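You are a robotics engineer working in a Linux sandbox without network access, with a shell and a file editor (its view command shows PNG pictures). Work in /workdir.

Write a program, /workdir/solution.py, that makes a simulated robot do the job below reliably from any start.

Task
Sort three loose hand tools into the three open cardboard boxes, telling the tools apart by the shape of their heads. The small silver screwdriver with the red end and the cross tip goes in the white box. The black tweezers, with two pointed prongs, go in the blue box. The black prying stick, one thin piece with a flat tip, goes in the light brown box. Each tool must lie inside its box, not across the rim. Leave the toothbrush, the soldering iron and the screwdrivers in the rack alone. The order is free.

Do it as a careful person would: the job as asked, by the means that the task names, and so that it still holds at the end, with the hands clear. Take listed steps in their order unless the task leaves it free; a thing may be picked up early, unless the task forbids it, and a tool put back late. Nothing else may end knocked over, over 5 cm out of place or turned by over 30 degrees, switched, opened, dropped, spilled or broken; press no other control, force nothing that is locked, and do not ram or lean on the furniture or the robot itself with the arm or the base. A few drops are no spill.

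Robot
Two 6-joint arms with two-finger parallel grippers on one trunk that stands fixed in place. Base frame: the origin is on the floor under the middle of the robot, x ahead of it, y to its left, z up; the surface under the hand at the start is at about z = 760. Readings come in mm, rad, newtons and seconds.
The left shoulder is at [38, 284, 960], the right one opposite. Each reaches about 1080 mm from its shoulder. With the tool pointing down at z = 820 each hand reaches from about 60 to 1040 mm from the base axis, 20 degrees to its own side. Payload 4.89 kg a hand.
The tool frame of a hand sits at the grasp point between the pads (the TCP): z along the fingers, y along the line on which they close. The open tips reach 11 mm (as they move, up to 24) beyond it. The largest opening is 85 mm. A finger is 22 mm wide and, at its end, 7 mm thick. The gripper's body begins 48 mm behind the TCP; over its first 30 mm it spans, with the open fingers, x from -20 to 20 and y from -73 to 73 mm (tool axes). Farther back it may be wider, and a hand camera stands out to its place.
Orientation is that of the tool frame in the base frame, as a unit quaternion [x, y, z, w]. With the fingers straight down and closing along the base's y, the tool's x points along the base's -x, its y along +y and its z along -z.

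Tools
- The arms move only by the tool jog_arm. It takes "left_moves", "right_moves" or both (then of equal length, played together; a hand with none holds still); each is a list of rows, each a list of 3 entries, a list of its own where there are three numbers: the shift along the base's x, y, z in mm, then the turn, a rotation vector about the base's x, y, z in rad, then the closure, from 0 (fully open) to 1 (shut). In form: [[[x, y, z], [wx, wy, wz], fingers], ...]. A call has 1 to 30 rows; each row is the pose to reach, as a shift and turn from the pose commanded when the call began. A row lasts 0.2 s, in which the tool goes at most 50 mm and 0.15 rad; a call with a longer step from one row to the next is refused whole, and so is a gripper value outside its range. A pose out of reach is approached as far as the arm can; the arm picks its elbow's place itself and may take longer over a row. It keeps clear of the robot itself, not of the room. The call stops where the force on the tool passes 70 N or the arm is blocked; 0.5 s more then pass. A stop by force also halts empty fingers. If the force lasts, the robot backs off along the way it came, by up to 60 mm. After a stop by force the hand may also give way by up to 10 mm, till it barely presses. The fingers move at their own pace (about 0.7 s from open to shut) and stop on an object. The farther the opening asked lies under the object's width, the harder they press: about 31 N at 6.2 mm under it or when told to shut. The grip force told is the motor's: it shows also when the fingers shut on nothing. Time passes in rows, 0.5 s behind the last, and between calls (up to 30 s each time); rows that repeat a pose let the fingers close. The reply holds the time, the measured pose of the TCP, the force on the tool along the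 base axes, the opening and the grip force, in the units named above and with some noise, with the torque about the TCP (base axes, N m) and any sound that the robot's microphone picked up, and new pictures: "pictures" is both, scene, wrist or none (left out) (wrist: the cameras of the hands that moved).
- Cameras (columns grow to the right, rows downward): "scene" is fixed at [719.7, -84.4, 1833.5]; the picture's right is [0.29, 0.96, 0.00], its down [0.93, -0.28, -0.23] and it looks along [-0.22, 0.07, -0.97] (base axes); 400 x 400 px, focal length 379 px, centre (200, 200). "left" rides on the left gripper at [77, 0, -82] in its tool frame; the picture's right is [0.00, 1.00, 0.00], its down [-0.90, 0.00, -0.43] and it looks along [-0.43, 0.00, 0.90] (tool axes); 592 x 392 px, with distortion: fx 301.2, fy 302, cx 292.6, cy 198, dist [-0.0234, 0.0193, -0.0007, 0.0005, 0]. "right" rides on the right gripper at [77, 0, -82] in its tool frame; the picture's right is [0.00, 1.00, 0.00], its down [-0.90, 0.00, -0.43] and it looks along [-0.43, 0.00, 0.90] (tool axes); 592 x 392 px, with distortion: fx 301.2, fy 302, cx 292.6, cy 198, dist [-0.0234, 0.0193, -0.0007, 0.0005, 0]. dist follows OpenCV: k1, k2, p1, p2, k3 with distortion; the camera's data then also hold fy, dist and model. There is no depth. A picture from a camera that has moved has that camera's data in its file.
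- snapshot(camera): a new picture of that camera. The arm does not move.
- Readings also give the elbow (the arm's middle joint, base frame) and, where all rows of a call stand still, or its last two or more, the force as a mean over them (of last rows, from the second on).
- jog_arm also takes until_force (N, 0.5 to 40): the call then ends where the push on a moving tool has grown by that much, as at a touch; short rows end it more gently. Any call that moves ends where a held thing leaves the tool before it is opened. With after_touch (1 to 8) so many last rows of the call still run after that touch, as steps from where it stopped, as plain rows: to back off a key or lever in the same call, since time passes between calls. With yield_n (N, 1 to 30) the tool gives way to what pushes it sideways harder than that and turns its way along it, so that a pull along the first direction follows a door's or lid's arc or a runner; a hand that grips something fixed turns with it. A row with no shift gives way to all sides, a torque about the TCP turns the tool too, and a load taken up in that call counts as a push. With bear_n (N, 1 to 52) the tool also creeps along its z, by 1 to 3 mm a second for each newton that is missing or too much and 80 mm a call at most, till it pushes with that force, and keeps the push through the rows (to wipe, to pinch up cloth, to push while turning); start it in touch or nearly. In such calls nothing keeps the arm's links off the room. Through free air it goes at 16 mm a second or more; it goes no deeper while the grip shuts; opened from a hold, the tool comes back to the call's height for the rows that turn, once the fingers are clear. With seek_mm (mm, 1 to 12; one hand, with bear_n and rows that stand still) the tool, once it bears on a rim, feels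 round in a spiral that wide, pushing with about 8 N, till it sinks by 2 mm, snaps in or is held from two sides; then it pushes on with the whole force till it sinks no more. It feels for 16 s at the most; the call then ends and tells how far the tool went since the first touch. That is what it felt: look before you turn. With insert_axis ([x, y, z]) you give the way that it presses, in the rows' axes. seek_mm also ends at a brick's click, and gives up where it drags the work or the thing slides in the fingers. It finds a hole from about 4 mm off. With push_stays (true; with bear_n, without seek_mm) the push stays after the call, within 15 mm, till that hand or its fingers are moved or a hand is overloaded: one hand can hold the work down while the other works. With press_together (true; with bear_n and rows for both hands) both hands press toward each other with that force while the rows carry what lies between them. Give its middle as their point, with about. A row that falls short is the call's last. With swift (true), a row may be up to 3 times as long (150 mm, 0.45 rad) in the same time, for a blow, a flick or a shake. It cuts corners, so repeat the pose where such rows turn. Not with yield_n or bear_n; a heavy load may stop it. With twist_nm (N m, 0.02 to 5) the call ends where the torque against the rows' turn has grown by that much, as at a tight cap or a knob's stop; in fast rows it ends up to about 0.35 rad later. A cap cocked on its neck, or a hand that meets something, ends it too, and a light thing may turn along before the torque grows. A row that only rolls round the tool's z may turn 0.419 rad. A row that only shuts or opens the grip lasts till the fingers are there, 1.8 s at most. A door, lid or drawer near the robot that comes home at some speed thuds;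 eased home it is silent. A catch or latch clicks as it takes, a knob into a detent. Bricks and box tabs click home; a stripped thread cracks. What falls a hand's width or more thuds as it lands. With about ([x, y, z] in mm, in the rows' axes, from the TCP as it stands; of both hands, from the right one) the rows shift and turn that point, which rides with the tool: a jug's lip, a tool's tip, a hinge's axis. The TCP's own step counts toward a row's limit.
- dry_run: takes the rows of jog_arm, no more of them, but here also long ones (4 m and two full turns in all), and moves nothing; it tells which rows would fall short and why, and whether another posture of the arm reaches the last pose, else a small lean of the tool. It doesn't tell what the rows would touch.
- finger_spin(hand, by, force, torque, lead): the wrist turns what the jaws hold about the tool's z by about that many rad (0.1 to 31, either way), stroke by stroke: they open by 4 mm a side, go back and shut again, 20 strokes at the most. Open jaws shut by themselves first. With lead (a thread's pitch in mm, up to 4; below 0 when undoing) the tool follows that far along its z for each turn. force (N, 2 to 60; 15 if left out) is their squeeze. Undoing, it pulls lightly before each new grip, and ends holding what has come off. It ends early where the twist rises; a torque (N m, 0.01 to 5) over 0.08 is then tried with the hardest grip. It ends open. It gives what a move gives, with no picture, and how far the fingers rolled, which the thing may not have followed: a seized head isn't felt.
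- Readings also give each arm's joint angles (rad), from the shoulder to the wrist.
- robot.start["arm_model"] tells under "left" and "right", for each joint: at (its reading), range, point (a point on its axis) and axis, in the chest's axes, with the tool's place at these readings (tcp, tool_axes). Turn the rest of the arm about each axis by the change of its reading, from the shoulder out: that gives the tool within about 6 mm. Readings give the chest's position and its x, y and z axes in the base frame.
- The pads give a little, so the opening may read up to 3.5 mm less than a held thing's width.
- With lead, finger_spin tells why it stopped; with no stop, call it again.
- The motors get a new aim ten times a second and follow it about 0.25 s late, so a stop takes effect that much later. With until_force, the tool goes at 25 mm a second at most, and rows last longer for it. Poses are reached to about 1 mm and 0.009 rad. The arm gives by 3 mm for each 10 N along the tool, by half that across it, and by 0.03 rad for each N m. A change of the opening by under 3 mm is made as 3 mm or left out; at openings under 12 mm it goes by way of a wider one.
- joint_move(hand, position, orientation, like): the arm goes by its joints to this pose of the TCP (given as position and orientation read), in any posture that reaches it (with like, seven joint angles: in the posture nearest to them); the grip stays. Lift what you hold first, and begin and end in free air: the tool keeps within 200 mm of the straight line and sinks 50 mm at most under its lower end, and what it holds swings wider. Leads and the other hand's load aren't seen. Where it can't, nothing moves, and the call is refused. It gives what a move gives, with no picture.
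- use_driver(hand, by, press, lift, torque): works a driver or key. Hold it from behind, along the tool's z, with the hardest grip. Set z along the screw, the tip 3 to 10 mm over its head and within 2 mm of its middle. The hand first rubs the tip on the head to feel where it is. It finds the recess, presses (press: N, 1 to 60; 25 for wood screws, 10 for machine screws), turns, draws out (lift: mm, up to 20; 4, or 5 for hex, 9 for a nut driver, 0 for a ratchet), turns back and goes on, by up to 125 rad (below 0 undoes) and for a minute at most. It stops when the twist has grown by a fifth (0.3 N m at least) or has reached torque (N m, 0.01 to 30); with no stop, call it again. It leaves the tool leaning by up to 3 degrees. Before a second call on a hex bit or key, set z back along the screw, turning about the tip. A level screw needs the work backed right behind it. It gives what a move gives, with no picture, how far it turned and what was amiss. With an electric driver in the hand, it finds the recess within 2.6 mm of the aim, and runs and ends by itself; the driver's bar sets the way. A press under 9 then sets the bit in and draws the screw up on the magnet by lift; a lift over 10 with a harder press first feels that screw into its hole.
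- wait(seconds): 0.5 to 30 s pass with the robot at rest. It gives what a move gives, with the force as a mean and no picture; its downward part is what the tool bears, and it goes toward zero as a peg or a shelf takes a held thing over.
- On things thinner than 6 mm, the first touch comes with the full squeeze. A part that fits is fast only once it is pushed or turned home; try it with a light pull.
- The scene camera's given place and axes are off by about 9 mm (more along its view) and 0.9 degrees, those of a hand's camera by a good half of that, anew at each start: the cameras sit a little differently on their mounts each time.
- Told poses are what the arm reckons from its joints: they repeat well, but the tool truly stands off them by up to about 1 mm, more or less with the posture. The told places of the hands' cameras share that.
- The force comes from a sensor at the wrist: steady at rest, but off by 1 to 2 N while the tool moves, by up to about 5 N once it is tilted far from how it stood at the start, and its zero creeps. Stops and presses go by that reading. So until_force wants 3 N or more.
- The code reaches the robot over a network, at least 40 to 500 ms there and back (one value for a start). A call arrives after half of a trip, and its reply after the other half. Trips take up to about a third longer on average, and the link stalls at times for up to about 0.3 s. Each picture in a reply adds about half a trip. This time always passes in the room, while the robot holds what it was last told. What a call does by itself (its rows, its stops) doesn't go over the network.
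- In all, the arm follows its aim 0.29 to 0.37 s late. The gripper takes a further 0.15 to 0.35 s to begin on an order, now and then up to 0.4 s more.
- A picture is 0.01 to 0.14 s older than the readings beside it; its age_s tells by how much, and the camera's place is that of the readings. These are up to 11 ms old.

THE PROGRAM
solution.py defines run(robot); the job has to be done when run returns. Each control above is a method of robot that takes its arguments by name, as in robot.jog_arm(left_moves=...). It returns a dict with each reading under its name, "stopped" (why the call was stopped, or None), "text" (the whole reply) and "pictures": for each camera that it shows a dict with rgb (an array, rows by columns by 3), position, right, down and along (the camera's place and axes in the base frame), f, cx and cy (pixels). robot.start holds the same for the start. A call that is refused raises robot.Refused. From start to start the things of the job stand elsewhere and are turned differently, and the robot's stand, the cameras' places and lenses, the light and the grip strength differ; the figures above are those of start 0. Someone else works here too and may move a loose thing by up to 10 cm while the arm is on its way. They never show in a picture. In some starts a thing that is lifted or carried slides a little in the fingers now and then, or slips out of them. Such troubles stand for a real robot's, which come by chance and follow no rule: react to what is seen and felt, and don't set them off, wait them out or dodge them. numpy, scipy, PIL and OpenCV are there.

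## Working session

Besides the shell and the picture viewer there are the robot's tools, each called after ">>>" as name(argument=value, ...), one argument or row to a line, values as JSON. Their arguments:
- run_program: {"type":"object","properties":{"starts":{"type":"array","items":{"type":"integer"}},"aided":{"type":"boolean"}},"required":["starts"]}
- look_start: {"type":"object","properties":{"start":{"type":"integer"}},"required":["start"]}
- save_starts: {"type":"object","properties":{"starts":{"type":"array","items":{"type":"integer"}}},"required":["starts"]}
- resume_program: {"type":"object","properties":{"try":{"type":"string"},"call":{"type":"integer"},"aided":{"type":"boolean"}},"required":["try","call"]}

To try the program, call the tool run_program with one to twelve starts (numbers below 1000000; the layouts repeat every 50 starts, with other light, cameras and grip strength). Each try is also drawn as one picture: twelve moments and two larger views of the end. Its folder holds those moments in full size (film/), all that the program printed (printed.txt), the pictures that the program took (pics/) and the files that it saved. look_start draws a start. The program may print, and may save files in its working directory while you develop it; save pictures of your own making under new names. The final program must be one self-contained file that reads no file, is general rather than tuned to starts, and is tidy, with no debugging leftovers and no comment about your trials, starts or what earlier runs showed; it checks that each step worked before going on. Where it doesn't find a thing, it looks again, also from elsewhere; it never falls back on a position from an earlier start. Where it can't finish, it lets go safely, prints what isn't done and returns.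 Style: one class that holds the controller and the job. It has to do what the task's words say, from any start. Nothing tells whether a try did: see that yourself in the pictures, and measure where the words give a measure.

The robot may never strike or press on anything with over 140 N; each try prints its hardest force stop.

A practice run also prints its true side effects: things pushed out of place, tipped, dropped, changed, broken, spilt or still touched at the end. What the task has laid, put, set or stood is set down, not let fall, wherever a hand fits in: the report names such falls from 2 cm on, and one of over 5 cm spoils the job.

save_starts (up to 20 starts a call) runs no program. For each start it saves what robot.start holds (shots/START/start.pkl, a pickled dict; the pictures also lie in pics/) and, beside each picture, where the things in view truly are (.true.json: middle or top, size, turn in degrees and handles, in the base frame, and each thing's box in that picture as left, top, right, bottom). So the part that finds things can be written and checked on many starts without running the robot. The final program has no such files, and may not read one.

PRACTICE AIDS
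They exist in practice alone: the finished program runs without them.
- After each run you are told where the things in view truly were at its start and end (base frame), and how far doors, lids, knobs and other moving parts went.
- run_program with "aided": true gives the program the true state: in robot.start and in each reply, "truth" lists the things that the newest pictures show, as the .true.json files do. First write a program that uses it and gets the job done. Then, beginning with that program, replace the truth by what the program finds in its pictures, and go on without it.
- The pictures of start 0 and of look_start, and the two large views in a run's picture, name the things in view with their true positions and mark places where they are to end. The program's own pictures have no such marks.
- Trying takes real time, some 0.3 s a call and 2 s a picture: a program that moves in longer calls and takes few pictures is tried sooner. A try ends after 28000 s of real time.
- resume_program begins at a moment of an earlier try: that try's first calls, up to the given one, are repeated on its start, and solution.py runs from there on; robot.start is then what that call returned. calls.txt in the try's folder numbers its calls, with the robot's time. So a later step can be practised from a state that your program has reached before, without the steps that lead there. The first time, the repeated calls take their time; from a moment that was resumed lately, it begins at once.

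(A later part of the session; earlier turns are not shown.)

View /workdir/view/a.png

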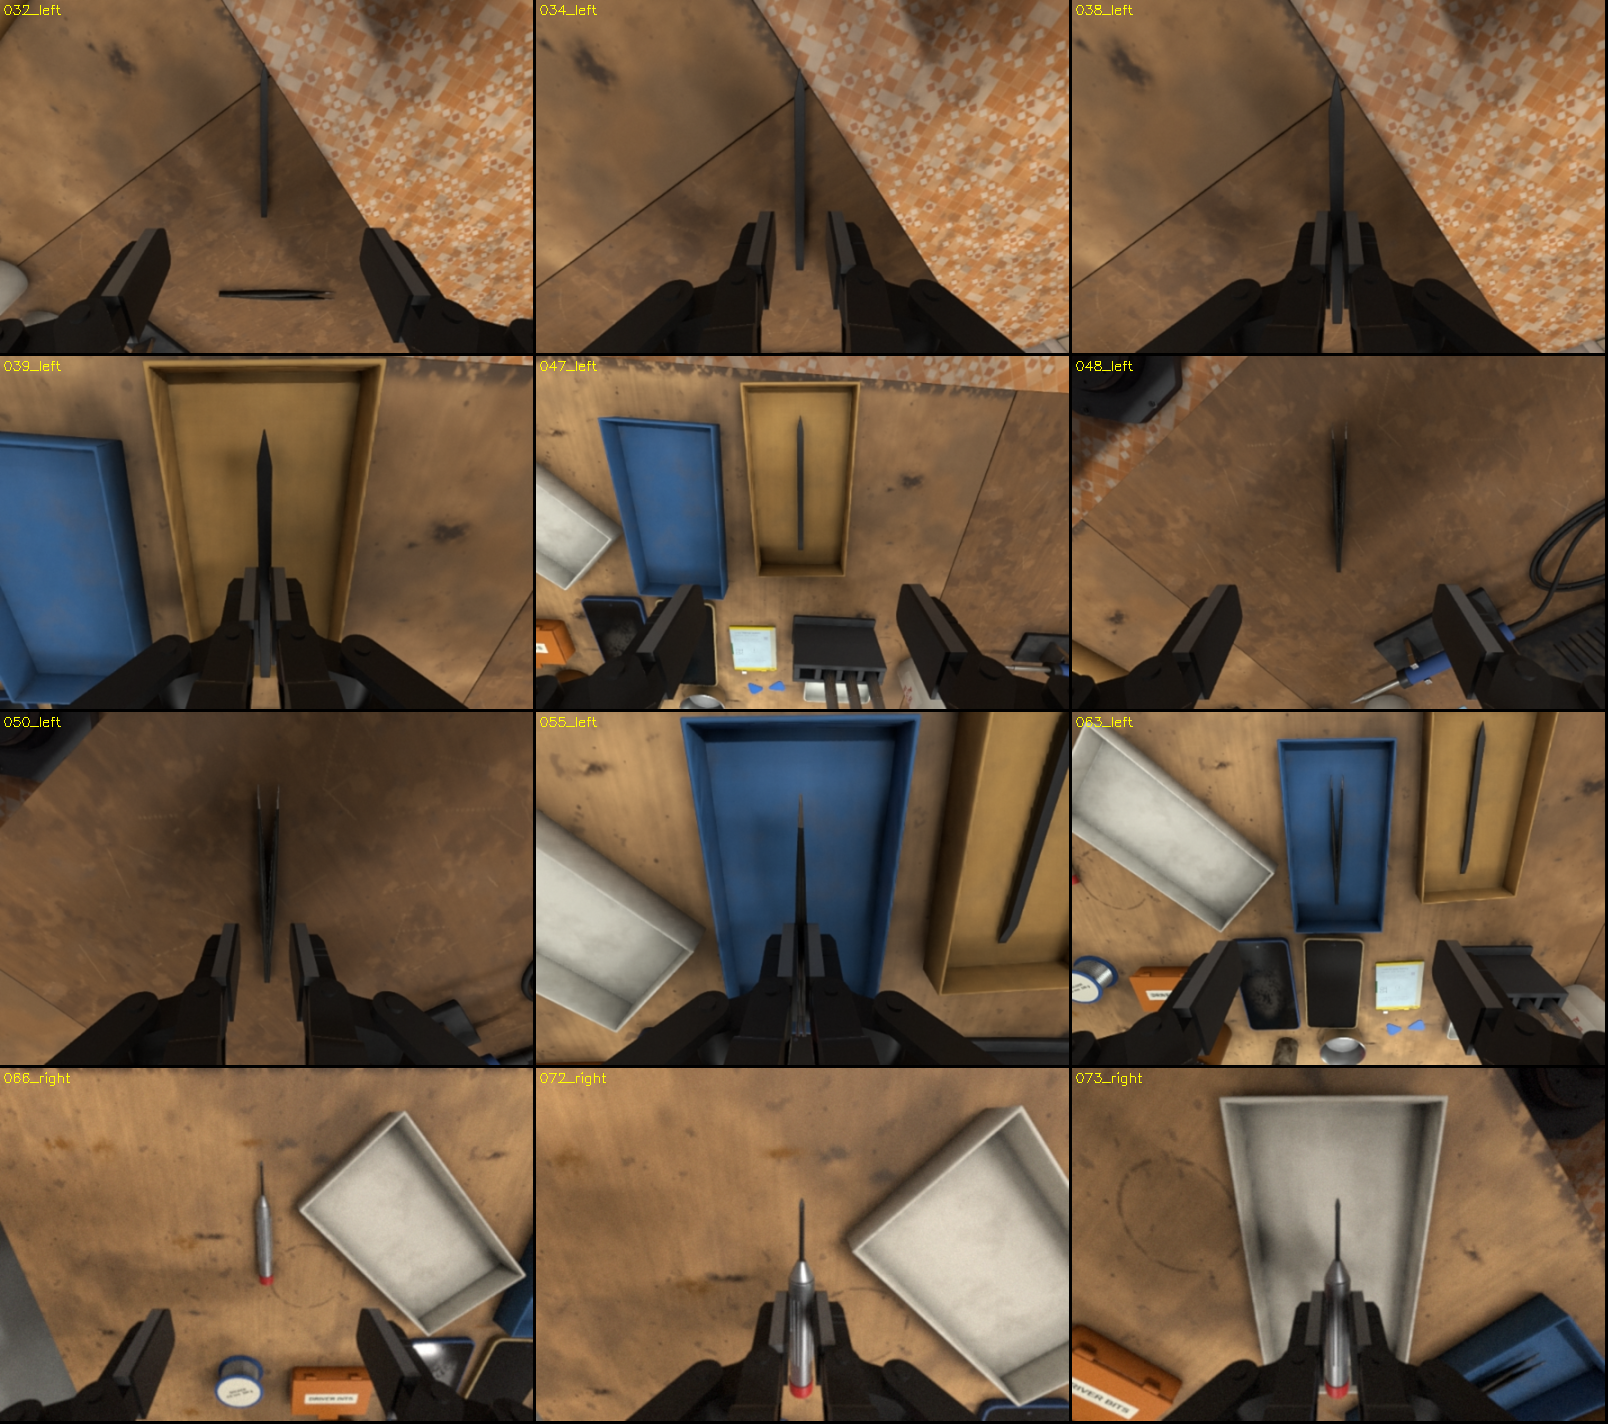

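```bash
cd /workdir; cat > dev/probe2.py <<'E'
import numpy as np, pickle
from scipy.spatial.transform import Rotation as Rot
DOWN=Rot.from_quat([0,1,0,0])
class P:
    def __init__(s,robot):
        s.r=robot; s.last=robot.start; s.log=[dict(robot.start,tag='start')]; s.g={'left':0,'right':0}; s.T={}; s.upd()
    def upd(s):
        for t in s.last.get('truth',[]):
            o=s.T.get(t['name'])
            if o and 'size' in t and t['name'] not in('bottle cap','customer phone') and np.linalg.norm(np.subtract(o['centre'],t['centre']))>4 and t['name']!=getattr(s,'held',None): print('   MOVED',t['name'],o['centre'],o['yaw'],'->',t['centre'],t['yaw'])
            s.T[t['name']]=t
    def go(s,goals,g=None,step=40,hold=1,tag='',**kw):
        D={}
        for h,(p,yaw) in goals.items():
            if g is not None: s.g[h]=g
            p0=np.array(s.last[h+'_position']); R0=Rot.from_quat(s.last[h+'_orientation'])
            D[h]=(np.array(p)-p0,(Rot.from_rotvec([0,0,yaw])*DOWN*R0.inv()).as_rotvec())
        n=max(int(max(np.linalg.norm(d)/step,np.linalg.norm(w)/0.13))+1 for d,w in D.values())
        M={h+'_moves':[[list(map(float,d*min(k,n)/n)),list(map(float,w*min(k,n)/n)),s.g[h]] for k in range(1,n+1+hold)] for h,(d,w) in D.items()}
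        s.last=s.r.jog_arm(**M,**kw); L=s.last; s.log.append(dict(L,tag=tag))
        for h in goals: print(tag,h,L['t'],L[h+'_position'],L[h+'_force'],L[h+'_gripper_width'],L[h+'_gripper_force'],(L['stopped'] or '')[:90],[x for x in L['text'].split('\n') if 'sound' in x or 'heard' in x])
        s.upd()
    def pose(s,nm):
        t=s.T[nm]; return np.array(t['centre'][:2]),np.radians((t['yaw']+(90 if nm.startswith('cross') else 0)+90)%180-90)
def run(robot):
    s=P(robot); W=dict(pictures='wrist')
    s.go({'left':([560,330,1080],0),'right':([560,-230,1080],0)},hold=2,tag='cal0',**W)
    s.go({'left':([600,380,1000],0.7),'right':([600,-340,1000],0.7)},hold=2,tag='cal1',**W)
    s.go({'left':([600,440,1000],-0.7),'right':([600,-260,1000],-0.7)},hold=2,tag='cal2',**W)
    for h,nm,bx in (('right','cross screwdriver','display box'),('left','tweezers','back glass box'),('left','nylon spudger','glass guard box')):
      for attempt in range(3):
        s.held=None
        if nm not in s.T: s.go({h:([600,520,1050],0)},tag='search',**W)
        for k in range(3):
            c,a=s.pose(nm)
            s.go({h:([*c,905],a)},0,hold=2,tag='hover',**W)
            if np.linalg.norm(s.pose(nm)[0]-c)>3: continue
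            s.go({h:([*c,830],a)},0.70,hold=3,tag='near',**W)
            if np.linalg.norm(s.pose(nm)[0]-c)<3: break
        s.go({h:([*c,780],a)},step=4,hold=0,until_force=3.5,tag='down')
        p=np.array(s.last[h+'_position'])+[0,0,1.2]
        s.held=nm
        s.go({h:(p,a)},hold=0,tag='up1')
        s.go({h:(p,a)},1.0,hold=3,tag='shut')
        s.go({h:([*c,828],a)},step=12,tag='lift',**W); print('   ',s.T[nm])
        if s.last[h+'_gripper_width']<1.5: continue
        b,ab=s.pose(bx)
        lane=np.median([s.pose(n)[0][0] for n in ('display box','back glass box','glass guard box')])
        if c[0]>lane+5: s.go({h:([lane,c[1],828],a)},step=25,hold=0,tag='lane')
        for k in range(3):
            b,ab=s.pose(bx)
            s.go({h:([*b,828],ab)},step=25,hold=2,tag='over',**W); print('   ',s.T[nm])
            if s.last[h+'_gripper_width']<1.5 or s.last['stopped']: break
            if np.linalg.norm(s.pose(bx)[0]-b)<3: break
        if s.last[h+'_gripper_width']<1.5 or s.last['stopped']:
            s.go({h:(np.array(s.last[h+'_position'])+[0,0,130],ab)},0,tag='lost',**W); print('   ',s.T[nm]); continue
        s.go({h:([*b,783],ab)},step=4,hold=0,until_force=3.5,tag='set',**W)
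        p=np.array(s.last[h+'_position'])+[0,0,1.0]
        s.go({h:(p,ab)},0.7,hold=4,tag='open')
        s.go({h:([*b,930],ab)},step=25,tag='rise')
        s.go({h:([*b,930],ab)},0,hold=3,tag='check',**W); print('   ',s.T[nm])
        break
      if h=='right': s.go({h:([540,-380,1050],0)},tag='park',**W)
    s.go({'left':([560,60,1050],0)},tag='final',**W)
    pickle.dump(s.log,open('log.pkl','wb'))
E
cp dev/probe2.py solution.py
```

```text
(no output)
```

>>> run_program(
  starts=[1,4,6,9,10,11],
  aided=true,
)

```text
start 1: the program ran to its end; ended at 115 s after 47 calls; force stops 0; side effects: none; picture: runs/004_start1/film.png
truly, at the start (base frame, mm): cross screwdriver middle [674.0, -392.0, 766.0], turned 90.0 degrees; display box middle [636.0, -270.0, 772.0], turned -19.0 degrees; tweezers middle [677.0, 419.0, 763.0], turned 69.0 degrees; back glass box middle [627.0, -87.0, 772.0], turned 177.0 degrees; nylon spudger middle [649.0, 233.0, 762.0], turned -76.0 degrees; glass guard box middle [690.0, 50.0, 772.0], turned -180.0 degrees; three-wing screwdriver middle [847.0, 122.0, 822.0], turned 90.0 degrees; bottle cap middle [910.0, 215.0, 872.0], turned 30.0 degrees; flat screwdriver middle [847.0, 98.0, 822.0], turned 90.0 degrees; star screwdriver middle [847.0, 74.0, 822.0], turned 90.0 degrees; bottle cap middle [940.0, 295.0, 892.0], turned 30.0 degrees; screwdriver rack middle [845.0, 85.0, 794.0], turned 90.0 degrees; alcohol refill bottle middle [910.0, 215.0, 817.0], turned 30.0 degrees; tweezers leg middle [681.0, 415.0, 763.0], turned to -0.0 degrees (shut 0.0, open 5.0); distilled water bottle middle [940.0, 295.0, 827.0], turned 30.0 degrees; soldering iron middle [855.0, 383.0, 798.0], turned 90.0 degrees
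truly, at the end (base frame, mm): cross screwdriver middle [635.0, -270.0, 770.0], turned 70.0 degrees; display box middle [636.0, -270.0, 772.0], turned -19.0 degrees; tweezers middle [626.0, -89.0, 767.0], turned 177.0 degrees; back glass box middle [627.0, -87.0, 772.0], turned 177.0 degrees; nylon spudger middle [690.0, 50.0, 766.0], turned 0.0 degrees; glass guard box middle [690.0, 50.0, 772.0], turned 180.0 degrees; tweezers leg middle [629.0, -84.0, 767.0], turned to -0.0 degrees (shut 0.0, open 5.0); star screwdriver middle [847.0, 74.0, 822.0], turned 90.0 degrees; flat screwdriver middle [847.0, 98.0, 822.0], turned 90.0 degrees; three-wing screwdriver middle [847.0, 122.0, 822.0], turned 90.0 degrees; screwdriver rack middle [845.0, 85.0, 794.0], turned 90.0 degrees; bottle cap middle [910.0, 215.0, 872.0], turned 30.0 degrees; solder reel middle [860.0, -420.0, 774.0], turned 110.0 degrees; bit case lid middle [881.0, -315.0, 780.0], turned to -0.0 degrees (shut 0.0, open 110.0); replacement battery middle [885.0, -20.0, 762.0], turned 93.0 degrees; bit case middle [880.0, -315.0, 769.0], turned 90.0 degrees
truly, parts that move: tweezers leg turns from 0 (shut) to 5 (open) degrees: -0 at the start, -0 to 5.1 on the way, -0 at the end; bit case lid turns from 0 (shut) to 110 (open) degrees: -0 at the start, -0 to -0 on the way, -0 at the end; soldering dial turns from 0 (shut) to 180 (open) degrees: 0 at the start, 0 to 0 on the way, 0 at the end
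5, 0.2] 3.6 30.7  ['heard: click']
lift left 67.7 [724.8, 447.9, 827.5] [0.5, -0.3, -0.1] 3.6 30.8  []
    {'name': 'tweezers', 'centre': [725.0, 449.0, 805.0], 'size': [132.0, 8.0, 7.0], 'yaw': 95.0, 'tilt': 1, 'foot_top_z': [802.0, 809.0]}
lane left 69.4 [635.9, 448.3, 827.9] [0.4, -0.5, 0.1] 3.6 30.6  []
over left 75.1 [626.9, -87.3, 827.9] [0.1, 0.1, 0.2] 3.6 31.2  []
    {'name': 'tweezers', 'centre': [626.0, -87.0, 806.0], 'size': [132.0, 8.0, 7.0], 'yaw': 174.0, 'tilt': 1, 'foot_top_z': [802.0, 810.0]}
set left 78.4 [626.9, -87.2, 789.7] [0.2, -0.4, 1.1] 3.6 30.8 stopped in row 12 (left hand): the force on the tool changed by as much as was asked; the  []
open left 80.3 [627.0, -87.2, 790.7] [0.1, -0.2, 0.2] 25.9 0.1  []
rise left 82.6 [626.9, -87.4, 929.9] [0.1, -0.2, -0.2] 25.9 0.1  []
check left 84.3 [627.2, -86.3, 929.8] [0.2, 0.0, -0.3] 85.2 0.0  []
    {'name': 'tweezers', 'centre': [626.0, -89.0, 767.0], 'size': [132.0, 8.0, 7.0], 'yaw': 177.0, 'tilt': 0, 'foot_top_z': [764.0, 771.0]}
hover left 87.6 [648.7, 232.8, 905.1] [0.1, -0.9, 0.4] 85.2 0.1  []
near left 89.6 [649.0, 232.9, 829.7] [0.0, -0.3, 1.0] 25.9 0.1  []
down left 93.3 [649.0, 233.2, 784.1] [0.2, -0.3, 1.3] 25.9 0.3 stopped in row 13 (left hand): the force on the tool changed by as much as was asked; the  []
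up1 left 94.3 [649.1, 233.1, 784.9] [-0.1, -0.3, 0.3] 25.9 0.1  []
shut left 96.0 [649.0, 233.0, 785.0] [-0.3, -0.7, 0.2] 6.0 29.5  []
lift left 97.9 [648.8, 233.1, 828.3] [0.3, -0.3, -0.7] 6.0 29.7  []
    {'name': 'nylon spudger', 'centre': [649.0, 233.0, 806.0], 'size': [142.0, 6.0, 5.0], 'yaw': -76.0, 'tilt': 0, 'foot_top_z': [803.0, 809.0]}
lane left 99.1 [636.2, 232.9, 828.4] [0.8, 0.2, 0.1] 6.0 29.7  []
over left 102.5 [690.2, 50.0, 827.6] [0.2, 0.3, 0.2] 6.0 29.6  []
    {'name': 'nylon spudger', 'centre': [690.0, 50.0, 805.0], 'size': [142.0, 6.0, 5.0], 'yaw': 0.0, 'tilt': 1, 'foot_top_z': [802.0, 808.0]}
set left 105.8 [689.9, 50.1, 789.0] [0.1, -0.1, 1.1] 6.0 29.4 stopped in row 12 (left hand): the force on the tool changed by as much as was asked; the  []
open left 107.8 [690.0, 50.1, 789.8] [-0.1, -0.3, 0.2] 25.9 0.0  []
rise left 110.1 [689.9, 50.1, 929.9] [0.3, -0.2, -0.5] 25.9 0.1  []
check left 112.4 [689.9, 50.0, 929.8] [0.3, -0.3, -0.2] 85.2 0.0  []
    {'name': 'nylon spudger', 'centre': [690.0, 50.0, 766.0], 'size': [142.0, 6.0, 5.0], 'yaw': 0.0, 'tilt': 0, 'foot_top_z': [764.0, 769.0]}
final left 114.6 [560.2, 60.1, 1050.7] [0.9, 0.0, -0.3] 85.2 0.0  []

start 4: the program ran to its end; ended at 109 s after 45 calls; force stops 0; side effects: none; picture: runs/004_start4/film.png
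truly, at the start (base frame, mm): cross screwdriver middle [574.0, -342.0, 766.0], turned 90.0 degrees; display box middle [536.0, -231.0, 772.0], turned 6.0 degrees; tweezers middle [664.0, 273.0, 763.0], turned -24.0 degrees; back glass box middle [590.0, -50.0, 772.0], turned -180.0 degrees; nylon spudger middle [576.0, 607.0, 762.0], turned 138.0 degrees; glass guard box middle [579.0, 120.0, 772.0], turned -154.0 degrees; three-wing screwdriver middle [747.0, 172.0, 822.0], turned 90.0 degrees; flat screwdriver middle [747.0, 148.0, 822.0], turned 90.0 degrees; star screwdriver middle [747.0, 124.0, 822.0], turned 90.0 degrees; customer phone middle [785.0, -145.0, 764.0], turned 92.0 degrees; bottle cap middle [810.0, 265.0, 872.0], turned 30.0 degrees; tweezers leg middle [660.0, 270.0, 763.0], turned to -0.0 degrees (shut 0.0, open 5.0); bit case lid middle [781.0, -265.0, 780.0], turned to -0.0 degrees (shut 0.0, open 110.0); customer phone middle [782.0, -58.0, 764.0], turned 88.0 degrees; bit case middle [780.0, -265.0, 769.0], turned 90.0 degrees; screwdriver rack middle [745.0, 135.0, 794.0], turned 90.0 degrees
truly, at the end (base frame, mm): cross screwdriver middle [536.0, -231.0, 770.0], turned 94.0 degrees; display box middle [536.0, -231.0, 772.0], turned 6.0 degrees; tweezers middle [590.0, -48.0, 767.0], turned 0.0 degrees; back glass box middle [590.0, -50.0, 772.0], turned 180.0 degrees; nylon spudger middle [579.0, 120.0, 766.0], turned -154.0 degrees; glass guard box middle [579.0, 120.0, 772.0], turned -154.0 degrees; star screwdriver middle [747.0, 124.0, 822.0], turned 90.0 degrees; flat screwdriver middle [747.0, 148.0, 822.0], turned 90.0 degrees; three-wing screwdriver middle [747.0, 172.0, 822.0], turned 90.0 degrees; tweezers leg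 middle [588.0, -53.0, 767.0], turned to -0.0 degrees (shut 0.0, open 5.0); screwdriver rack middle [745.0, 135.0, 794.0], turned 90.0 degrees; solder reel middle [760.0, -370.0, 774.0], turned 110.0 degrees; replacement battery middle [785.0, 30.0, 762.0], turned 93.0 degrees; bottle cap middle [810.0, 265.0, 872.0], turned 30.0 degrees; bit case lid middle [781.0, -265.0, 780.0], turned to -0.0 degrees (shut 0.0, open 110.0); customer phone middle [782.0, -58.0, 764.0], turned 88.0 degrees
truly, parts that move: tweezers leg turns from 0 (shut) to 5 (open) degrees: -0 at the start, -0 to 5.2 on the way, -0 at the end; bit case lid turns from 0 (shut) to 110 (open) degrees: -0 at the start, -0 to -0 on the way, -0 at the end; soldering dial turns from 0 (shut) to 180 (open) degrees: 0 at the start, 0 to 0 on the way, 0 at the end
s asked; the  []
open left 60.3 [590.5, -50.4, 790.0] [0.4, -0.3, 0.3] 25.6 0.0  []
rise left 62.5 [589.8, -49.9, 929.5] [0.5, -0.4, 0.0] 25.6 0.0  []
check left 64.2 [590.3, -49.4, 930.7] [0.2, -0.2, 0.4] 85.2 0.0  []
    {'name': 'tweezers', 'centre': [590.0, -48.0, 767.0], 'size': [132.0, 8.0, 7.0], 'yaw': 0.0, 'tilt': 0, 'foot_top_z': [764.0, 771.0]}
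hover left 69.0 [575.9, 606.6, 904.6] [0.2, -0.2, 0.5] 85.2 0.1  []
near left 71.0 [575.7, 606.3, 830.4] [0.6, -0.2, 0.3] 25.2 0.0  []
down left 74.8 [576.8, 607.4, 784.0] [0.3, -0.3, 1.6] 25.2 0.0 stopped in row 13 (left hand): the force on the tool changed by as much as was asked; the  []
   MOVED nylon spudger [576.0, 607.0, 762.0] 138.0 -> [555.0, 537.0, 762.0] 135.0
up1 left 75.8 [576.5, 607.3, 785.0] [0.4, -0.3, 0.5] 25.2 0.0  []
shut left 77.5 [576.6, 607.2, 785.1] [0.4, -0.1, 0.1] 0.0 32.3  []
lift left 79.4 [576.2, 607.1, 828.4] [0.0, 0.1, -0.2] 0.0 32.1  []
    {'name': 'nylon spudger', 'centre': [555.0, 537.0, 762.0], 'size': [142.0, 6.0, 5.0], 'yaw': 135.0, 'tilt': 0, 'foot_top_z': [760.0, 765.0]}
hover left 81.4 [554.8, 537.0, 905.1] [0.4, 0.1, 0.2] 85.2 0.1  []
near left 83.5 [555.2, 537.5, 830.0] [0.1, -0.1, 0.6] 25.6 0.1  []
down left 87.2 [554.8, 536.8, 784.0] [0.6, -0.3, 1.8] 25.6 0.2 stopped in row 13 (left hand): the force on the tool changed by as much as was asked; the  []
up1 left 88.2 [555.1, 536.8, 785.2] [0.2, 0.0, 0.6] 25.6 0.0  []
shut left 89.9 [555.0, 536.7, 785.2] [0.4, -0.1, 0.7] 6.0 40.4  []
lift left 91.8 [554.6, 536.9, 828.0] [0.0, -0.2, -0.1] 6.0 40.4  []
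    {'name': 'nylon spudger', 'centre': [554.0, 537.0, 806.0], 'size': [142.0, 6.0, 5.0], 'yaw': 135.0, 'tilt': 1, 'foot_top_z': [802.0, 809.0]}
over left 96.5 [579.1, 120.1, 828.0] [0.2, 0.1, 0.5] 6.0 40.9  []
    {'name': 'nylon spudger', 'centre': [579.0, 120.0, 805.0], 'size': [142.0, 6.0, 5.0], 'yaw': -154.0, 'tilt': 1, 'foot_top_z': [803.0, 808.0]}
set left 100.0 [579.2, 119.9, 789.1] [-0.4, -0.3, 1.6] 6.0 40.2 stopped in row 12 (left hand): the force on the tool changed by as much as was asked; the  []
open left 102.0 [579.1, 119.8, 790.0] [0.0, 0.3, 0.3] 26.0 0.1  []
rise left 104.3 [578.9, 120.2, 930.2] [0.4, -0.4, 0.3] 26.0 0.0  []
check left 106.6 [579.0, 120.2, 930.1] [0.4, -0.3, 0.1] 85.2 0.0  []
    {'name': 'nylon spudger', 'centre': [579.0, 120.0, 766.0], 'size': [142.0, 6.0, 5.0], 'yaw': -154.0, 'tilt': 0, 'foot_top_z': [764.0, 769.0]}
final left 108.5 [559.6, 59.6, 1048.8] [0.2, 0.0, 0.2] 85.2 0.1  []

start 6: the program ran to its end; ended at 129 s after 56 calls; force stops 0; side effects: none; picture: runs/004_start6/film.png
truly, at the start (base frame, mm): cross screwdriver middle [624.0, -392.0, 766.0], turned 90.0 degrees; display box middle [611.0, -235.0, 772.0], turned 2.0 degrees; tweezers middle [580.0, 229.0, 763.0], turned -25.0 degrees; back glass box middle [640.0, -100.0, 772.0], turned -180.0 degrees; nylon spudger middle [716.0, 544.0, 762.0], turned 86.0 degrees; glass guard box middle [593.0, 73.0, 772.0], turned -150.0 degrees; tweezers leg middle [576.0, 226.0, 763.0], turned to -0.0 degrees (shut 0.0, open 5.0); bit case lid middle [831.0, -315.0, 780.0], turned to -0.0 degrees (shut 0.0, open 110.0); customer phone middle [835.0, -195.0, 764.0], turned 92.0 degrees; bit case middle [830.0, -315.0, 769.0], turned 90.0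 degrees; bottle cap middle [860.0, 215.0, 872.0], turned 30.0 degrees; three-wing screwdriver middle [797.0, 122.0, 822.0], turned 90.0 degrees; customer phone middle [832.0, -108.0, 764.0], turned 88.0 degrees; jar lid middle [925.0, -290.0, 832.0], turned 100.0 degrees; solder reel middle [810.0, -420.0, 774.0], turned 110.0 degrees; soldering iron middle [805.0, 383.0, 798.0], turned 90.0 degrees
truly, at the end (base frame, mm): cross screwdriver middle [611.0, -235.0, 770.0], turned 90.0 degrees; display box middle [611.0, -235.0, 772.0], turned 2.0 degrees; tweezers middle [640.0, -98.0, 767.0], turned -1.0 degrees; back glass box middle [640.0, -100.0, 772.0], turned -180.0 degrees; nylon spudger middle [593.0, 73.0, 766.0], turned 30.0 degrees; glass guard box middle [593.0, 73.0, 772.0], turned -150.0 degrees; star screwdriver middle [797.0, 74.0, 822.0], turned 90.0 degrees; flat screwdriver middle [797.0, 98.0, 822.0], turned 90.0 degrees; three-wing screwdriver middle [797.0, 122.0, 822.0], turned 90.0 degrees; tweezers leg middle [638.0, -103.0, 767.0], turned to -0.0 degrees (shut 0.0, open 5.0); screwdriver rack middle [795.0, 85.0, 794.0], turned 90.0 degrees; bottle cap middle [860.0, 215.0, 872.0], turned 30.0 degrees; solder reel middle [810.0, -420.0, 774.0], turned 110.0 degrees; bit case lid middle [831.0, -315.0, 780.0], turned to -0.0 degrees (shut 0.0, open 110.0); replacement battery middle [835.0, -20.0, 762.0], turned 93.0 degrees; bit case middle [830.0, -315.0, 769.0], turned 90.0 degrees
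truly, parts that move: tweezers leg turns from 0 (shut) to 5 (open) degrees: -0 at the start, -0 to 5.1 on the way, -0 at the end; bit case lid turns from 0 (shut) to 110 (open) degrees: -0 at the start, -0 to -0 on the way, -0 at the end; soldering dial turns from 0 (shut) to 180 (open) degrees: 0 at the start, 0 to 0 on the way, 0 at the end; soldering station button slides from 0 (shut) to 2 (open) mm: -0 at the start, -0 to -0 on the way, -0 at the end
, 507.6, 830.2] [0.3, -0.9, -0.5] 25.6 0.0  []
down left 91.5 [605.6, 508.1, 783.6] [0.8, 0.1, 1.0] 25.6 0.1 stopped in row 13 (left hand): the force on the tool changed by as much as was asked; the  []
up1 left 92.5 [605.7, 508.2, 784.9] [0.5, -0.6, -0.3] 25.6 0.1  []
shut left 94.2 [605.7, 508.2, 785.0] [0.6, -0.4, -0.1] 4.8 26.5  []
lift left 96.0 [605.8, 508.0, 827.7] [0.8, -0.9, -1.0] 4.8 26.0  []
    {'name': 'nylon spudger', 'centre': [606.0, 508.0, 806.0], 'size': [142.0, 6.0, 5.0], 'yaw': 82.0, 'tilt': 90, 'foot_top_z': [803.0, 809.0]}
over left 97.9 [601.7, 374.7, 828.1] [0.8, -0.8, -0.4] 0.0 23.3 stopped in row 6 (left hand): the held thing left the tool; the commanded pose is now the  []
    {'name': 'nylon spudger', 'centre': [598.0, 440.0, 762.0], 'size': [142.0, 6.0, 5.0], 'yaw': 74.0, 'tilt': 180, 'foot_top_z': [760.0, 765.0]}
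lost left 100.0 [601.4, 374.4, 957.9] [0.9, -0.1, -0.6] 85.2 0.0  []
    {'name': 'nylon spudger', 'centre': [598.0, 440.0, 762.0], 'size': [142.0, 6.0, 5.0], 'yaw': 74.0, 'tilt': 180, 'foot_top_z': [760.0, 765.0]}
hover left 102.6 [598.4, 440.3, 905.5] [0.7, -0.3, 0.2] 85.2 0.1  []
near left 104.5 [598.1, 439.5, 829.5] [0.8, -0.2, 0.0] 25.2 0.0  []
down left 108.2 [597.9, 440.2, 784.1] [1.4, -0.5, 0.9] 25.2 0.0 stopped in row 13 (left hand): the force on the tool changed by as much as was asked; the  []
up1 left 109.2 [597.8, 440.0, 784.8] [0.5, -0.5, 0.5] 25.2 0.0  []
shut left 110.9 [598.0, 439.9, 786.0] [0.3, -0.6, 0.0] 6.0 27.5  []
lift left 112.7 [598.2, 440.5, 827.3] [0.9, 0.0, -1.0] 6.0 27.5  []
    {'name': 'nylon spudger', 'centre': [599.0, 440.0, 804.0], 'size': [142.0, 6.0, 5.0], 'yaw': 74.0, 'tilt': 180, 'foot_top_z': [802.0, 807.0]}
over left 117.1 [592.1, 72.6, 828.5] [0.7, 0.2, 0.1] 6.0 27.3  []
    {'name': 'nylon spudger', 'centre': [592.0, 72.0, 805.0], 'size': [142.0, 6.0, 5.0], 'yaw': 30.0, 'tilt': 180, 'foot_top_z': [802.0, 808.0]}
set left 120.3 [593.3, 73.4, 790.2] [1.3, -0.4, 0.6] 6.0 27.6 stopped in row 12 (left hand): the force on the tool changed by as much as was asked; the  []
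open left 122.2 [593.3, 73.3, 791.1] [1.8, -0.8, 0.4] 26.0 0.0  []
rise left 124.5 [593.0, 73.4, 930.1] [1.1, -0.3, -0.5] 26.0 0.0  []
check left 126.8 [593.3, 73.1, 930.0] [0.3, -0.2, -0.3] 85.2 0.0  []
    {'name': 'nylon spudger', 'centre': [593.0, 73.0, 766.0], 'size': [142.0, 6.0, 5.0], 'yaw': 30.0, 'tilt': 180, 'foot_top_z': [764.0, 769.0]}
final left 129.0 [559.6, 59.6, 1049.5] [1.0, -0.5, -0.4] 85.2 0.1  []

start 9: the program ran to its end; ended at 99 s after 39 calls; force stops 0; side effects: none; picture: runs/004_start9/film.png
truly, at the start (base frame, mm): cross screwdriver middle [674.0, -342.0, 766.0], turned 90.0 degrees; display box middle [630.0, -174.0, 772.0], turned -177.0 degrees; tweezers middle [673.0, 310.0, 763.0], turned 10.0 degrees; back glass box middle [690.0, -50.0, 772.0], turned -180.0 degrees; nylon spudger middle [701.0, 245.0, 762.0], turned -1.0 degrees; glass guard box middle [683.0, 133.0, 772.0], turned -17.0 degrees; three-wing screwdriver middle [847.0, 172.0, 822.0], turned 90.0 degrees; flat screwdriver middle [847.0, 148.0, 822.0], turned 90.0 degrees; star screwdriver middle [847.0, 124.0, 822.0], turned 90.0 degrees; bottle cap middle [910.0, 265.0, 872.0], turned 30.0 degrees; tweezers leg middle [671.0, 305.0, 763.0], turned to -0.0 degrees (shut 0.0, open 5.0); screwdriver rack middle [845.0, 135.0, 794.0], turned 90.0 degrees; bottle cap middle [940.0, 345.0, 892.0], turned 30.0 degrees; alcohol refill bottle middle [910.0, 265.0, 817.0], turned 30.0 degrees; distilled water bottle middle [940.0, 345.0, 827.0], turned 30.0 degrees; soldering iron middle [855.0, 433.0, 798.0], turned 90.0 degrees
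truly, at the end (base frame, mm): cross screwdriver middle [630.0, -173.0, 770.0], turned 91.0 degrees; display box middle [630.0, -174.0, 772.0], turned -177.0 degrees; tweezers middle [689.0, -49.0, 767.0], turned -1.0 degrees; back glass box middle [690.0, -50.0, 772.0], turned -180.0 degrees; nylon spudger middle [682.0, 132.0, 766.0], turned -17.0 degrees; glass guard box middle [683.0, 133.0, 772.0], turned -17.0 degrees; tweezers leg middle [686.0, -54.0, 767.0], turned to -0.0 degrees (shut 0.0, open 5.0); star screwdriver middle [847.0, 124.0, 822.0], turned 90.0 degrees; flat screwdriver middle [847.0, 148.0, 822.0], turned 90.0 degrees; three-wing screwdriver middle [847.0, 172.0, 822.0], turned 90.0 degrees; screwdriver rack middle [845.0, 135.0, 794.0], turned 90.0 degrees; solder reel middle [860.0, -370.0, 774.0], turned 110.0 degrees; replacement battery middle [885.0, 30.0, 762.0], turned 93.0 degrees; bottle cap middle [910.0, 265.0, 872.0], turned 30.0 degrees; customer phone middle [882.0, -58.0, 764.0], turned 88.0 degrees
truly, parts that move: tweezers leg turns from 0 (shut) to 5 (open) degrees: -0 at the start, -0 to 5.1 on the way, -0 at the end; bit case lid turns from 0 (shut) to 110 (open) degrees: -0 at the start, -0 to -0 on the way, -0 at the end; soldering dial turns from 0 (shut) to 180 (open) degrees: 0 at the start, 0 to 0 on the way, 0 at the end
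, 0.2, 0.4] 25.9 0.1  []
shut left 51.0 [673.6, 310.2, 784.8] [0.3, 0.2, 0.3] 3.5 19.5  ['heard: click']
lift left 53.0 [672.8, 310.5, 827.9] [-0.1, 0.5, -0.2] 3.5 19.9  []
    {'name': 'tweezers', 'centre': [672.0, 309.0, 807.0], 'size': [132.0, 8.0, 7.0], 'yaw': 7.0, 'tilt': 1, 'foot_top_z': [803.0, 811.0]}
over left 57.5 [690.4, -50.5, 827.9] [0.3, 0.7, 0.0] 3.5 19.6  []
    {'name': 'tweezers', 'centre': [689.0, -52.0, 807.0], 'size': [132.0, 8.0, 7.0], 'yaw': -3.0, 'tilt': 1, 'foot_top_z': [803.0, 811.0]}
set left 61.1 [689.9, -50.3, 788.7] [0.4, -0.2, 0.8] 3.5 19.3 stopped in row 12 (left hand): the force on the tool changed by as much as was asked; the  []
open left 63.2 [689.6, -50.2, 789.7] [-0.1, -0.1, 0.7] 25.3 0.0  []
rise left 65.6 [690.6, -49.7, 930.5] [0.0, 0.1, 0.3] 25.3 0.1  []
check left 67.9 [689.1, -50.1, 929.3] [-0.2, -0.1, 0.3] 85.1 0.0  []
    {'name': 'tweezers', 'centre': [689.0, -49.0, 767.0], 'size': [132.0, 8.0, 7.0], 'yaw': -1.0, 'tilt': 0, 'foot_top_z': [764.0, 771.0]}
hover left 71.1 [701.0, 245.5, 905.2] [-0.2, 0.0, 0.0] 85.1 0.0  []
near left 73.2 [701.4, 244.2, 829.9] [-0.4, 0.4, 0.2] 25.6 0.0  []
down left 77.1 [701.1, 245.0, 783.6] [0.2, 0.0, 0.9] 25.6 0.0 stopped in row 13 (left hand): the force on the tool changed by as much as was asked; the  []
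up1 left 78.2 [701.1, 245.0, 784.6] [-0.1, 0.1, -0.3] 25.6 0.0  []
shut left 80.0 [701.0, 245.0, 784.6] [-0.2, 0.6, -0.2] 6.1 19.3  []
lift left 81.9 [701.0, 245.1, 828.4] [-0.1, 0.1, -0.2] 6.1 18.6  []
    {'name': 'nylon spudger', 'centre': [701.0, 244.0, 806.0], 'size': [142.0, 6.0, 5.0], 'yaw': -1.0, 'tilt': 1, 'foot_top_z': [803.0, 809.0]}
lane left 83.2 [682.9, 245.3, 827.8] [-0.3, 0.5, -0.2] 6.1 19.1  []
over left 85.6 [683.4, 132.9, 828.2] [-0.5, 0.3, 0.2] 6.1 18.8  []
    {'name': 'nylon spudger', 'centre': [683.0, 132.0, 806.0], 'size': [142.0, 6.0, 5.0], 'yaw': -17.0, 'tilt': 1, 'foot_top_z': [803.0, 809.0]}
set left 89.2 [683.5, 132.6, 788.7] [0.3, -0.1, 1.1] 6.1 18.9 stopped in row 12 (left hand): the force on the tool changed by as much as was asked; the  []
open left 91.4 [682.6, 132.9, 789.6] [0.2, 0.2, 0.5] 25.9 0.2  []
rise left 93.7 [683.0, 133.1, 930.2] [0.0, 0.0, 0.5] 25.9 0.1  []
check left 96.2 [683.1, 133.0, 929.9] [-0.3, 0.1, 0.0] 85.1 0.0  []
    {'name': 'nylon spudger', 'centre': [682.0, 132.0, 766.0], 'size': [142.0, 6.0, 5.0], 'yaw': -17.0, 'tilt': 0, 'foot_top_z': [764.0, 769.0]}
final left 98.5 [560.1, 59.8, 1049.5] [0.4, 0.5, 0.5] 85.1 0.2  []

start 10: the program ran to its end; ended at 105 s after 41 calls; force stops 0; side effects: none; picture: runs/004_start10/film.png
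truly, at the start (base frame, mm): cross screwdriver middle [674.0, -392.0, 766.0], turned 90.0 degrees; display box middle [690.0, -250.0, 772.0], turned -180.0 degrees; tweezers middle [766.0, 255.0, 763.0], turned -1.0 degrees; back glass box middle [690.0, -100.0, 772.0], turned -180.0 degrees; nylon spudger middle [621.0, 337.0, 762.0], turned 96.0 degrees; glass guard box middle [649.0, 93.0, 772.0], turned -94.0 degrees; bit case lid middle [882.0, -315.0, 780.0], turned to -0.0 degrees (shut 0.0, open 110.0); solder reel middle [860.0, -420.0, 774.0], turned 110.0 degrees; bit case middle [880.0, -315.0, 769.0], turned 90.0 degrees; jar lid middle [975.0, -290.0, 832.0], turned 100.0 degrees; customer phone middle [885.0, -195.0, 764.0], turned 92.0 degrees; waste solvent jar middle [975.0, -290.0, 797.0], turned 100.0 degrees; tweezers leg middle [763.0, 251.0, 763.0], turned to -0.0 degrees (shut 0.0, open 5.0); three-wing screwdriver middle [847.0, 122.0, 822.0], turned 90.0 degrees; flat screwdriver middle [847.0, 98.0, 822.0], turned 90.0 degrees; spout cap middle [1005.0, -180.0, 867.0], turned 90.0 degrees
truly, at the end (base frame, mm): cross screwdriver middle [690.0, -250.0, 770.0], turned 88.0 degrees; display box middle [690.0, -250.0, 772.0], turned -180.0 degrees; tweezers middle [691.0, -101.0, 767.0], turned -180.0 degrees; back glass box middle [690.0, -100.0, 772.0], turned -180.0 degrees; nylon spudger middle [649.0, 94.0, 766.0], turned -94.0 degrees; glass guard box middle [649.0, 93.0, 772.0], turned -94.0 degrees; tweezers leg middle [693.0, -97.0, 767.0], turned to -0.0 degrees (shut 0.0, open 5.0); star screwdriver middle [847.0, 74.0, 822.0], turned 90.0 degrees; flat screwdriver middle [847.0, 98.0, 822.0], turned 90.0 degrees; three-wing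 screwdriver middle [847.0, 122.0, 822.0], turned 90.0 degrees; screwdriver rack middle [845.0, 85.0, 794.0], turned 90.0 degrees; bottle cap middle [910.0, 215.0, 872.0], turned 30.0 degrees; solder reel middle [860.0, -420.0, 774.0], turned 110.0 degrees; bit case lid middle [882.0, -315.0, 780.0], turned to -0.0 degrees (shut 0.0, open 110.0); replacement battery middle [885.0, -20.0, 762.0], turned 93.0 degrees; bit case middle [880.0, -315.0, 769.0], turned 90.0 degrees
truly, parts that move: bit case lid turns from 0 (shut) to 110 (open) degrees: -0 at the start, -0 to -0 on the way, -0 at the end; tweezers leg turns from 0 (shut) to 5 (open) degrees: -0 at the start, -0 to 5.2 on the way, -0 at the end; soldering dial turns from 0 (shut) to 180 (open) degrees: 0 at the start, 0 to 0 on the way, 0 at the end; bottle side slides from 0 (shut) to 5 (open) mm: -0 at the start, -0 to -0 on the way, -0 at the end
 [0.3, -0.6, 0.5] 25.9 0.0  []
shut left 52.9 [796.8, 198.2, 784.3] [0.5, 0.1, 0.5] 3.6 34.7  ['heard: click']
lift left 54.9 [797.2, 198.1, 828.2] [0.7, 0.2, -0.6] 3.6 34.7  []
    {'name': 'tweezers', 'centre': [798.0, 198.0, 808.0], 'size': [132.0, 8.0, 7.0], 'yaw': 125.0, 'tilt': 0, 'foot_top_z': [804.0, 811.0]}
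lane left 56.9 [689.9, 197.8, 828.2] [0.7, -0.6, 0.2] 3.6 34.9  []
over left 60.6 [690.0, -100.1, 827.9] [0.8, 0.3, 0.3] 3.6 34.7  []
    {'name': 'tweezers', 'centre': [691.0, -99.0, 807.0], 'size': [132.0, 8.0, 7.0], 'yaw': 177.0, 'tilt': 0, 'foot_top_z': [804.0, 811.0]}
set left 64.0 [690.1, -100.1, 787.8] [0.5, 0.0, 1.6] 3.6 35.0 stopped in row 12 (left hand): the force on the tool changed by as much as was asked; the  []
open left 66.1 [690.1, -100.0, 788.9] [0.5, 0.1, 0.3] 25.7 0.0  []
rise left 68.4 [690.3, -99.9, 930.0] [0.3, 0.2, 0.5] 25.7 0.1  []
check left 70.8 [689.3, -100.2, 930.0] [0.4, 0.0, 0.4] 84.7 0.1  []
    {'name': 'tweezers', 'centre': [691.0, -101.0, 767.0], 'size': [132.0, 8.0, 7.0], 'yaw': -180.0, 'tilt': 0, 'foot_top_z': [764.0, 771.0]}
hover left 74.6 [621.3, 337.0, 905.3] [0.3, -0.1, 0.6] 84.7 0.1  []
near left 76.6 [621.2, 336.6, 830.0] [0.4, -0.4, 0.3] 25.2 0.1  []
down left 80.3 [621.2, 336.8, 783.6] [0.7, -0.1, 1.1] 25.2 0.1 stopped in row 13 (left hand): the force on the tool changed by as much as was asked; the  []
up1 left 81.5 [620.9, 336.9, 784.4] [0.4, 0.1, 0.1] 25.2 0.0  []
shut left 83.3 [620.9, 336.8, 784.4] [0.5, -0.2, 0.3] 6.0 33.8  []
lift left 85.2 [621.8, 337.4, 828.4] [0.8, 0.1, -0.4] 6.0 33.4  []
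    {'name': 'nylon spudger', 'centre': [622.0, 337.0, 807.0], 'size': [142.0, 6.0, 5.0], 'yaw': 96.0, 'tilt': 1, 'foot_top_z': [804.0, 810.0]}
over left 91.4 [648.6, 93.1, 828.1] [0.2, 0.2, -0.1] 6.0 33.6  []
    {'name': 'nylon spudger', 'centre': [648.0, 94.0, 806.0], 'size': [142.0, 6.0, 5.0], 'yaw': -94.0, 'tilt': 0, 'foot_top_z': [803.0, 809.0]}
set left 94.8 [649.2, 92.6, 788.4] [1.3, 0.3, 1.3] 6.0 33.4 stopped in row 12 (left hand): the force on the tool changed by as much as was asked; the  []
open left 96.9 [648.9, 92.7, 789.5] [1.0, -0.1, 0.1] 25.9 0.1  []
rise left 99.2 [648.7, 92.9, 930.5] [0.0, 0.2, 0.0] 25.9 0.1  []
check left 100.9 [648.9, 93.1, 929.0] [0.2, 0.0, 0.4] 85.2 0.0  []
    {'name': 'nylon spudger', 'centre': [649.0, 94.0, 766.0], 'size': [142.0, 6.0, 5.0], 'yaw': -94.0, 'tilt': 0, 'foot_top_z': [764.0, 769.0]}
final left 104.6 [560.2, 60.1, 1051.0] [0.1, 0.1, 0.2] 85.2 0.0  []

start 11: the program ran to its end; ended at 105 s after 45 calls; force stops 0; side effects: none; picture: runs/004_start11/film.png
truly, at the start (base frame, mm): cross screwdriver middle [674.0, -342.0, 766.0], turned 90.0 degrees; display box middle [721.0, -219.0, 772.0], turned 94.0 degrees; tweezers middle [751.0, 275.0, 763.0], turned 132.0 degrees; back glass box middle [690.0, -50.0, 772.0], turned -180.0 degrees; nylon spudger middle [632.0, 550.0, 762.0], turned -117.0 degrees; glass guard box middle [690.0, 100.0, 772.0], turned -180.0 degrees; solder reel middle [860.0, -370.0, 774.0], turned 110.0 degrees; bit case lid middle [882.0, -265.0, 780.0], turned to -0.0 degrees (shut 0.0, open 110.0); bit case middle [880.0, -265.0, 769.0], turned 90.0 degrees; tweezers leg middle [756.0, 276.0, 763.0], turned to -0.0 degrees (shut 0.0, open 5.0); three-wing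 screwdriver middle [847.0, 172.0, 822.0], turned 90.0 degrees; flat screwdriver middle [847.0, 148.0, 822.0], turned 90.0 degrees; star screwdriver middle [847.0, 124.0, 822.0], turned 90.0 degrees; bottle cap middle [910.0, 265.0, 872.0], turned 30.0 degrees; jar lid middle [975.0, -240.0, 832.0], turned 100.0 degrees; customer phone middle [885.0, -145.0, 764.0], turned 92.0 degrees
truly, at the end (base frame, mm): cross screwdriver middle [721.0, -220.0, 770.0], turned -3.0 degrees; display box middle [721.0, -219.0, 772.0], turned 94.0 degrees; tweezers middle [691.0, -52.0, 767.0], turned 180.0 degrees; back glass box middle [690.0, -50.0, 772.0], turned -180.0 degrees; nylon spudger middle [690.0, 100.0, 766.0], turned -180.0 degrees; glass guard box middle [690.0, 100.0, 772.0], turned -180.0 degrees; tweezers leg middle [693.0, -47.0, 767.0], turned to -0.0 degrees (shut 0.0, open 5.0); star screwdriver middle [847.0, 124.0, 822.0], turned 90.0 degrees; flat screwdriver middle [847.0, 148.0, 822.0], turned 90.0 degrees; three-wing screwdriver middle [847.0, 172.0, 822.0], turned 90.0 degrees; screwdriver rack middle [845.0, 135.0, 794.0], turned 90.0 degrees; solder reel middle [860.0, -370.0, 774.0], turned 110.0 degrees; replacement battery middle [885.0, 30.0, 762.0], turned 93.0 degrees; bottle cap middle [910.0, 265.0, 872.0], turned 30.0 degrees; customer phone middle [882.0, -58.0, 764.0], turned 88.0 degrees
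truly, parts that move: bit case lid turns from 0 (shut) to 110 (open) degrees: -0 at the start, -0 to -0 on the way, -0 at the end; tweezers leg turns from 0 (shut) to 5 (open) degrees: -0 at the start, -0 to 5.2 on the way, -0 at the end; soldering dial turns from 0 (shut) to 180 (open) degrees: 0 at the start, 0 to 0 on the way, 0 at the end; bottle side slides from 0 (shut) to 5 (open) mm: -0 at the start, -0 to -0 on the way, -0 at the end
 asked; the  []
open left 59.6 [690.0, -49.9, 789.2] [0.7, 0.1, 0.7] 25.5 0.1  []
rise left 61.7 [689.7, -49.9, 929.6] [0.3, 0.3, -0.2] 25.5 0.0  []
check left 63.4 [689.9, -50.0, 929.9] [-0.1, -0.2, 0.3] 85.1 0.1  []
    {'name': 'tweezers', 'centre': [691.0, -52.0, 767.0], 'size': [132.0, 8.0, 7.0], 'yaw': 180.0, 'tilt': 0, 'foot_top_z': [764.0, 771.0]}
hover left 67.9 [632.5, 549.8, 905.3] [0.0, -0.1, 0.4] 85.1 0.0  []
near left 69.7 [632.2, 549.2, 829.7] [0.4, -0.1, 0.6] 25.3 0.0  []
down left 73.3 [631.8, 550.5, 783.3] [0.3, 0.4, 1.2] 25.3 0.2 stopped in row 13 (left hand): the force on the tool changed by as much as was asked; the  []
up1 left 74.2 [631.6, 550.5, 784.3] [0.3, -0.1, 0.6] 25.3 0.1  []
shut left 75.8 [631.7, 550.5, 784.4] [0.1, 0.3, 0.6] 5.9 34.7  []
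lift left 77.2 [631.6, 549.5, 828.0] [0.3, 0.3, 0.3] 0.0 26.0 stopped in row 5 (left hand): the held thing left the tool; the commanded pose is now the  []
    {'name': 'nylon spudger', 'centre': [632.0, 550.0, 762.0], 'size': [142.0, 6.0, 5.0], 'yaw': -117.0, 'tilt': 0, 'foot_top_z': [760.0, 765.0]}
hover left 78.9 [631.9, 549.6, 905.3] [-0.1, 0.3, 0.0] 85.1 0.0  []
near left 80.7 [631.8, 550.1, 829.8] [0.0, 0.2, 0.6] 25.3 0.0  []
down left 84.3 [632.2, 550.1, 783.3] [0.6, 0.2, 1.5] 25.3 0.1 stopped in row 13 (left hand): the force on the tool changed by as much as was asked; the  []
up1 left 85.2 [632.4, 550.6, 784.4] [-0.1, -0.1, 0.8] 25.3 0.1  []
shut left 86.8 [632.4, 550.6, 784.5] [0.2, 0.0, 0.8] 5.9 34.3  []
lift left 88.6 [631.6, 549.5, 827.7] [0.4, 0.3, -0.3] 5.9 34.7  []
    {'name': 'nylon spudger', 'centre': [632.0, 549.0, 806.0], 'size': [142.0, 6.0, 5.0], 'yaw': -117.0, 'tilt': 0, 'foot_top_z': [803.0, 809.0]}
over left 93.6 [690.0, 99.5, 828.2] [0.3, 0.0, 0.3] 5.9 34.5  []
    {'name': 'nylon spudger', 'centre': [690.0, 100.0, 807.0], 'size': [142.0, 6.0, 5.0], 'yaw': 180.0, 'tilt': 0, 'foot_top_z': [804.0, 809.0]}
set left 96.9 [690.5, 99.9, 788.1] [0.3, 0.3, 1.0] 5.9 34.4 stopped in row 12 (left hand): the force on the tool changed by as much as was asked; the  []
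open left 98.7 [690.2, 100.1, 789.3] [0.4, -0.2, 0.4] 26.0 0.1  []
rise left 100.9 [690.1, 100.5, 929.9] [0.3, -0.1, 0.0] 26.0 0.0  []
check left 102.5 [690.1, 100.4, 929.8] [0.5, 0.1, 0.2] 84.7 0.1  []
    {'name': 'nylon spudger', 'centre': [690.0, 100.0, 766.0], 'size': [142.0, 6.0, 5.0], 'yaw': -180.0, 'tilt': 0, 'foot_top_z': [764.0, 769.0]}
final left 104.5 [559.8, 58.9, 1050.5] [0.7, 0.0, 0.0] 84.7 0.1  []
```

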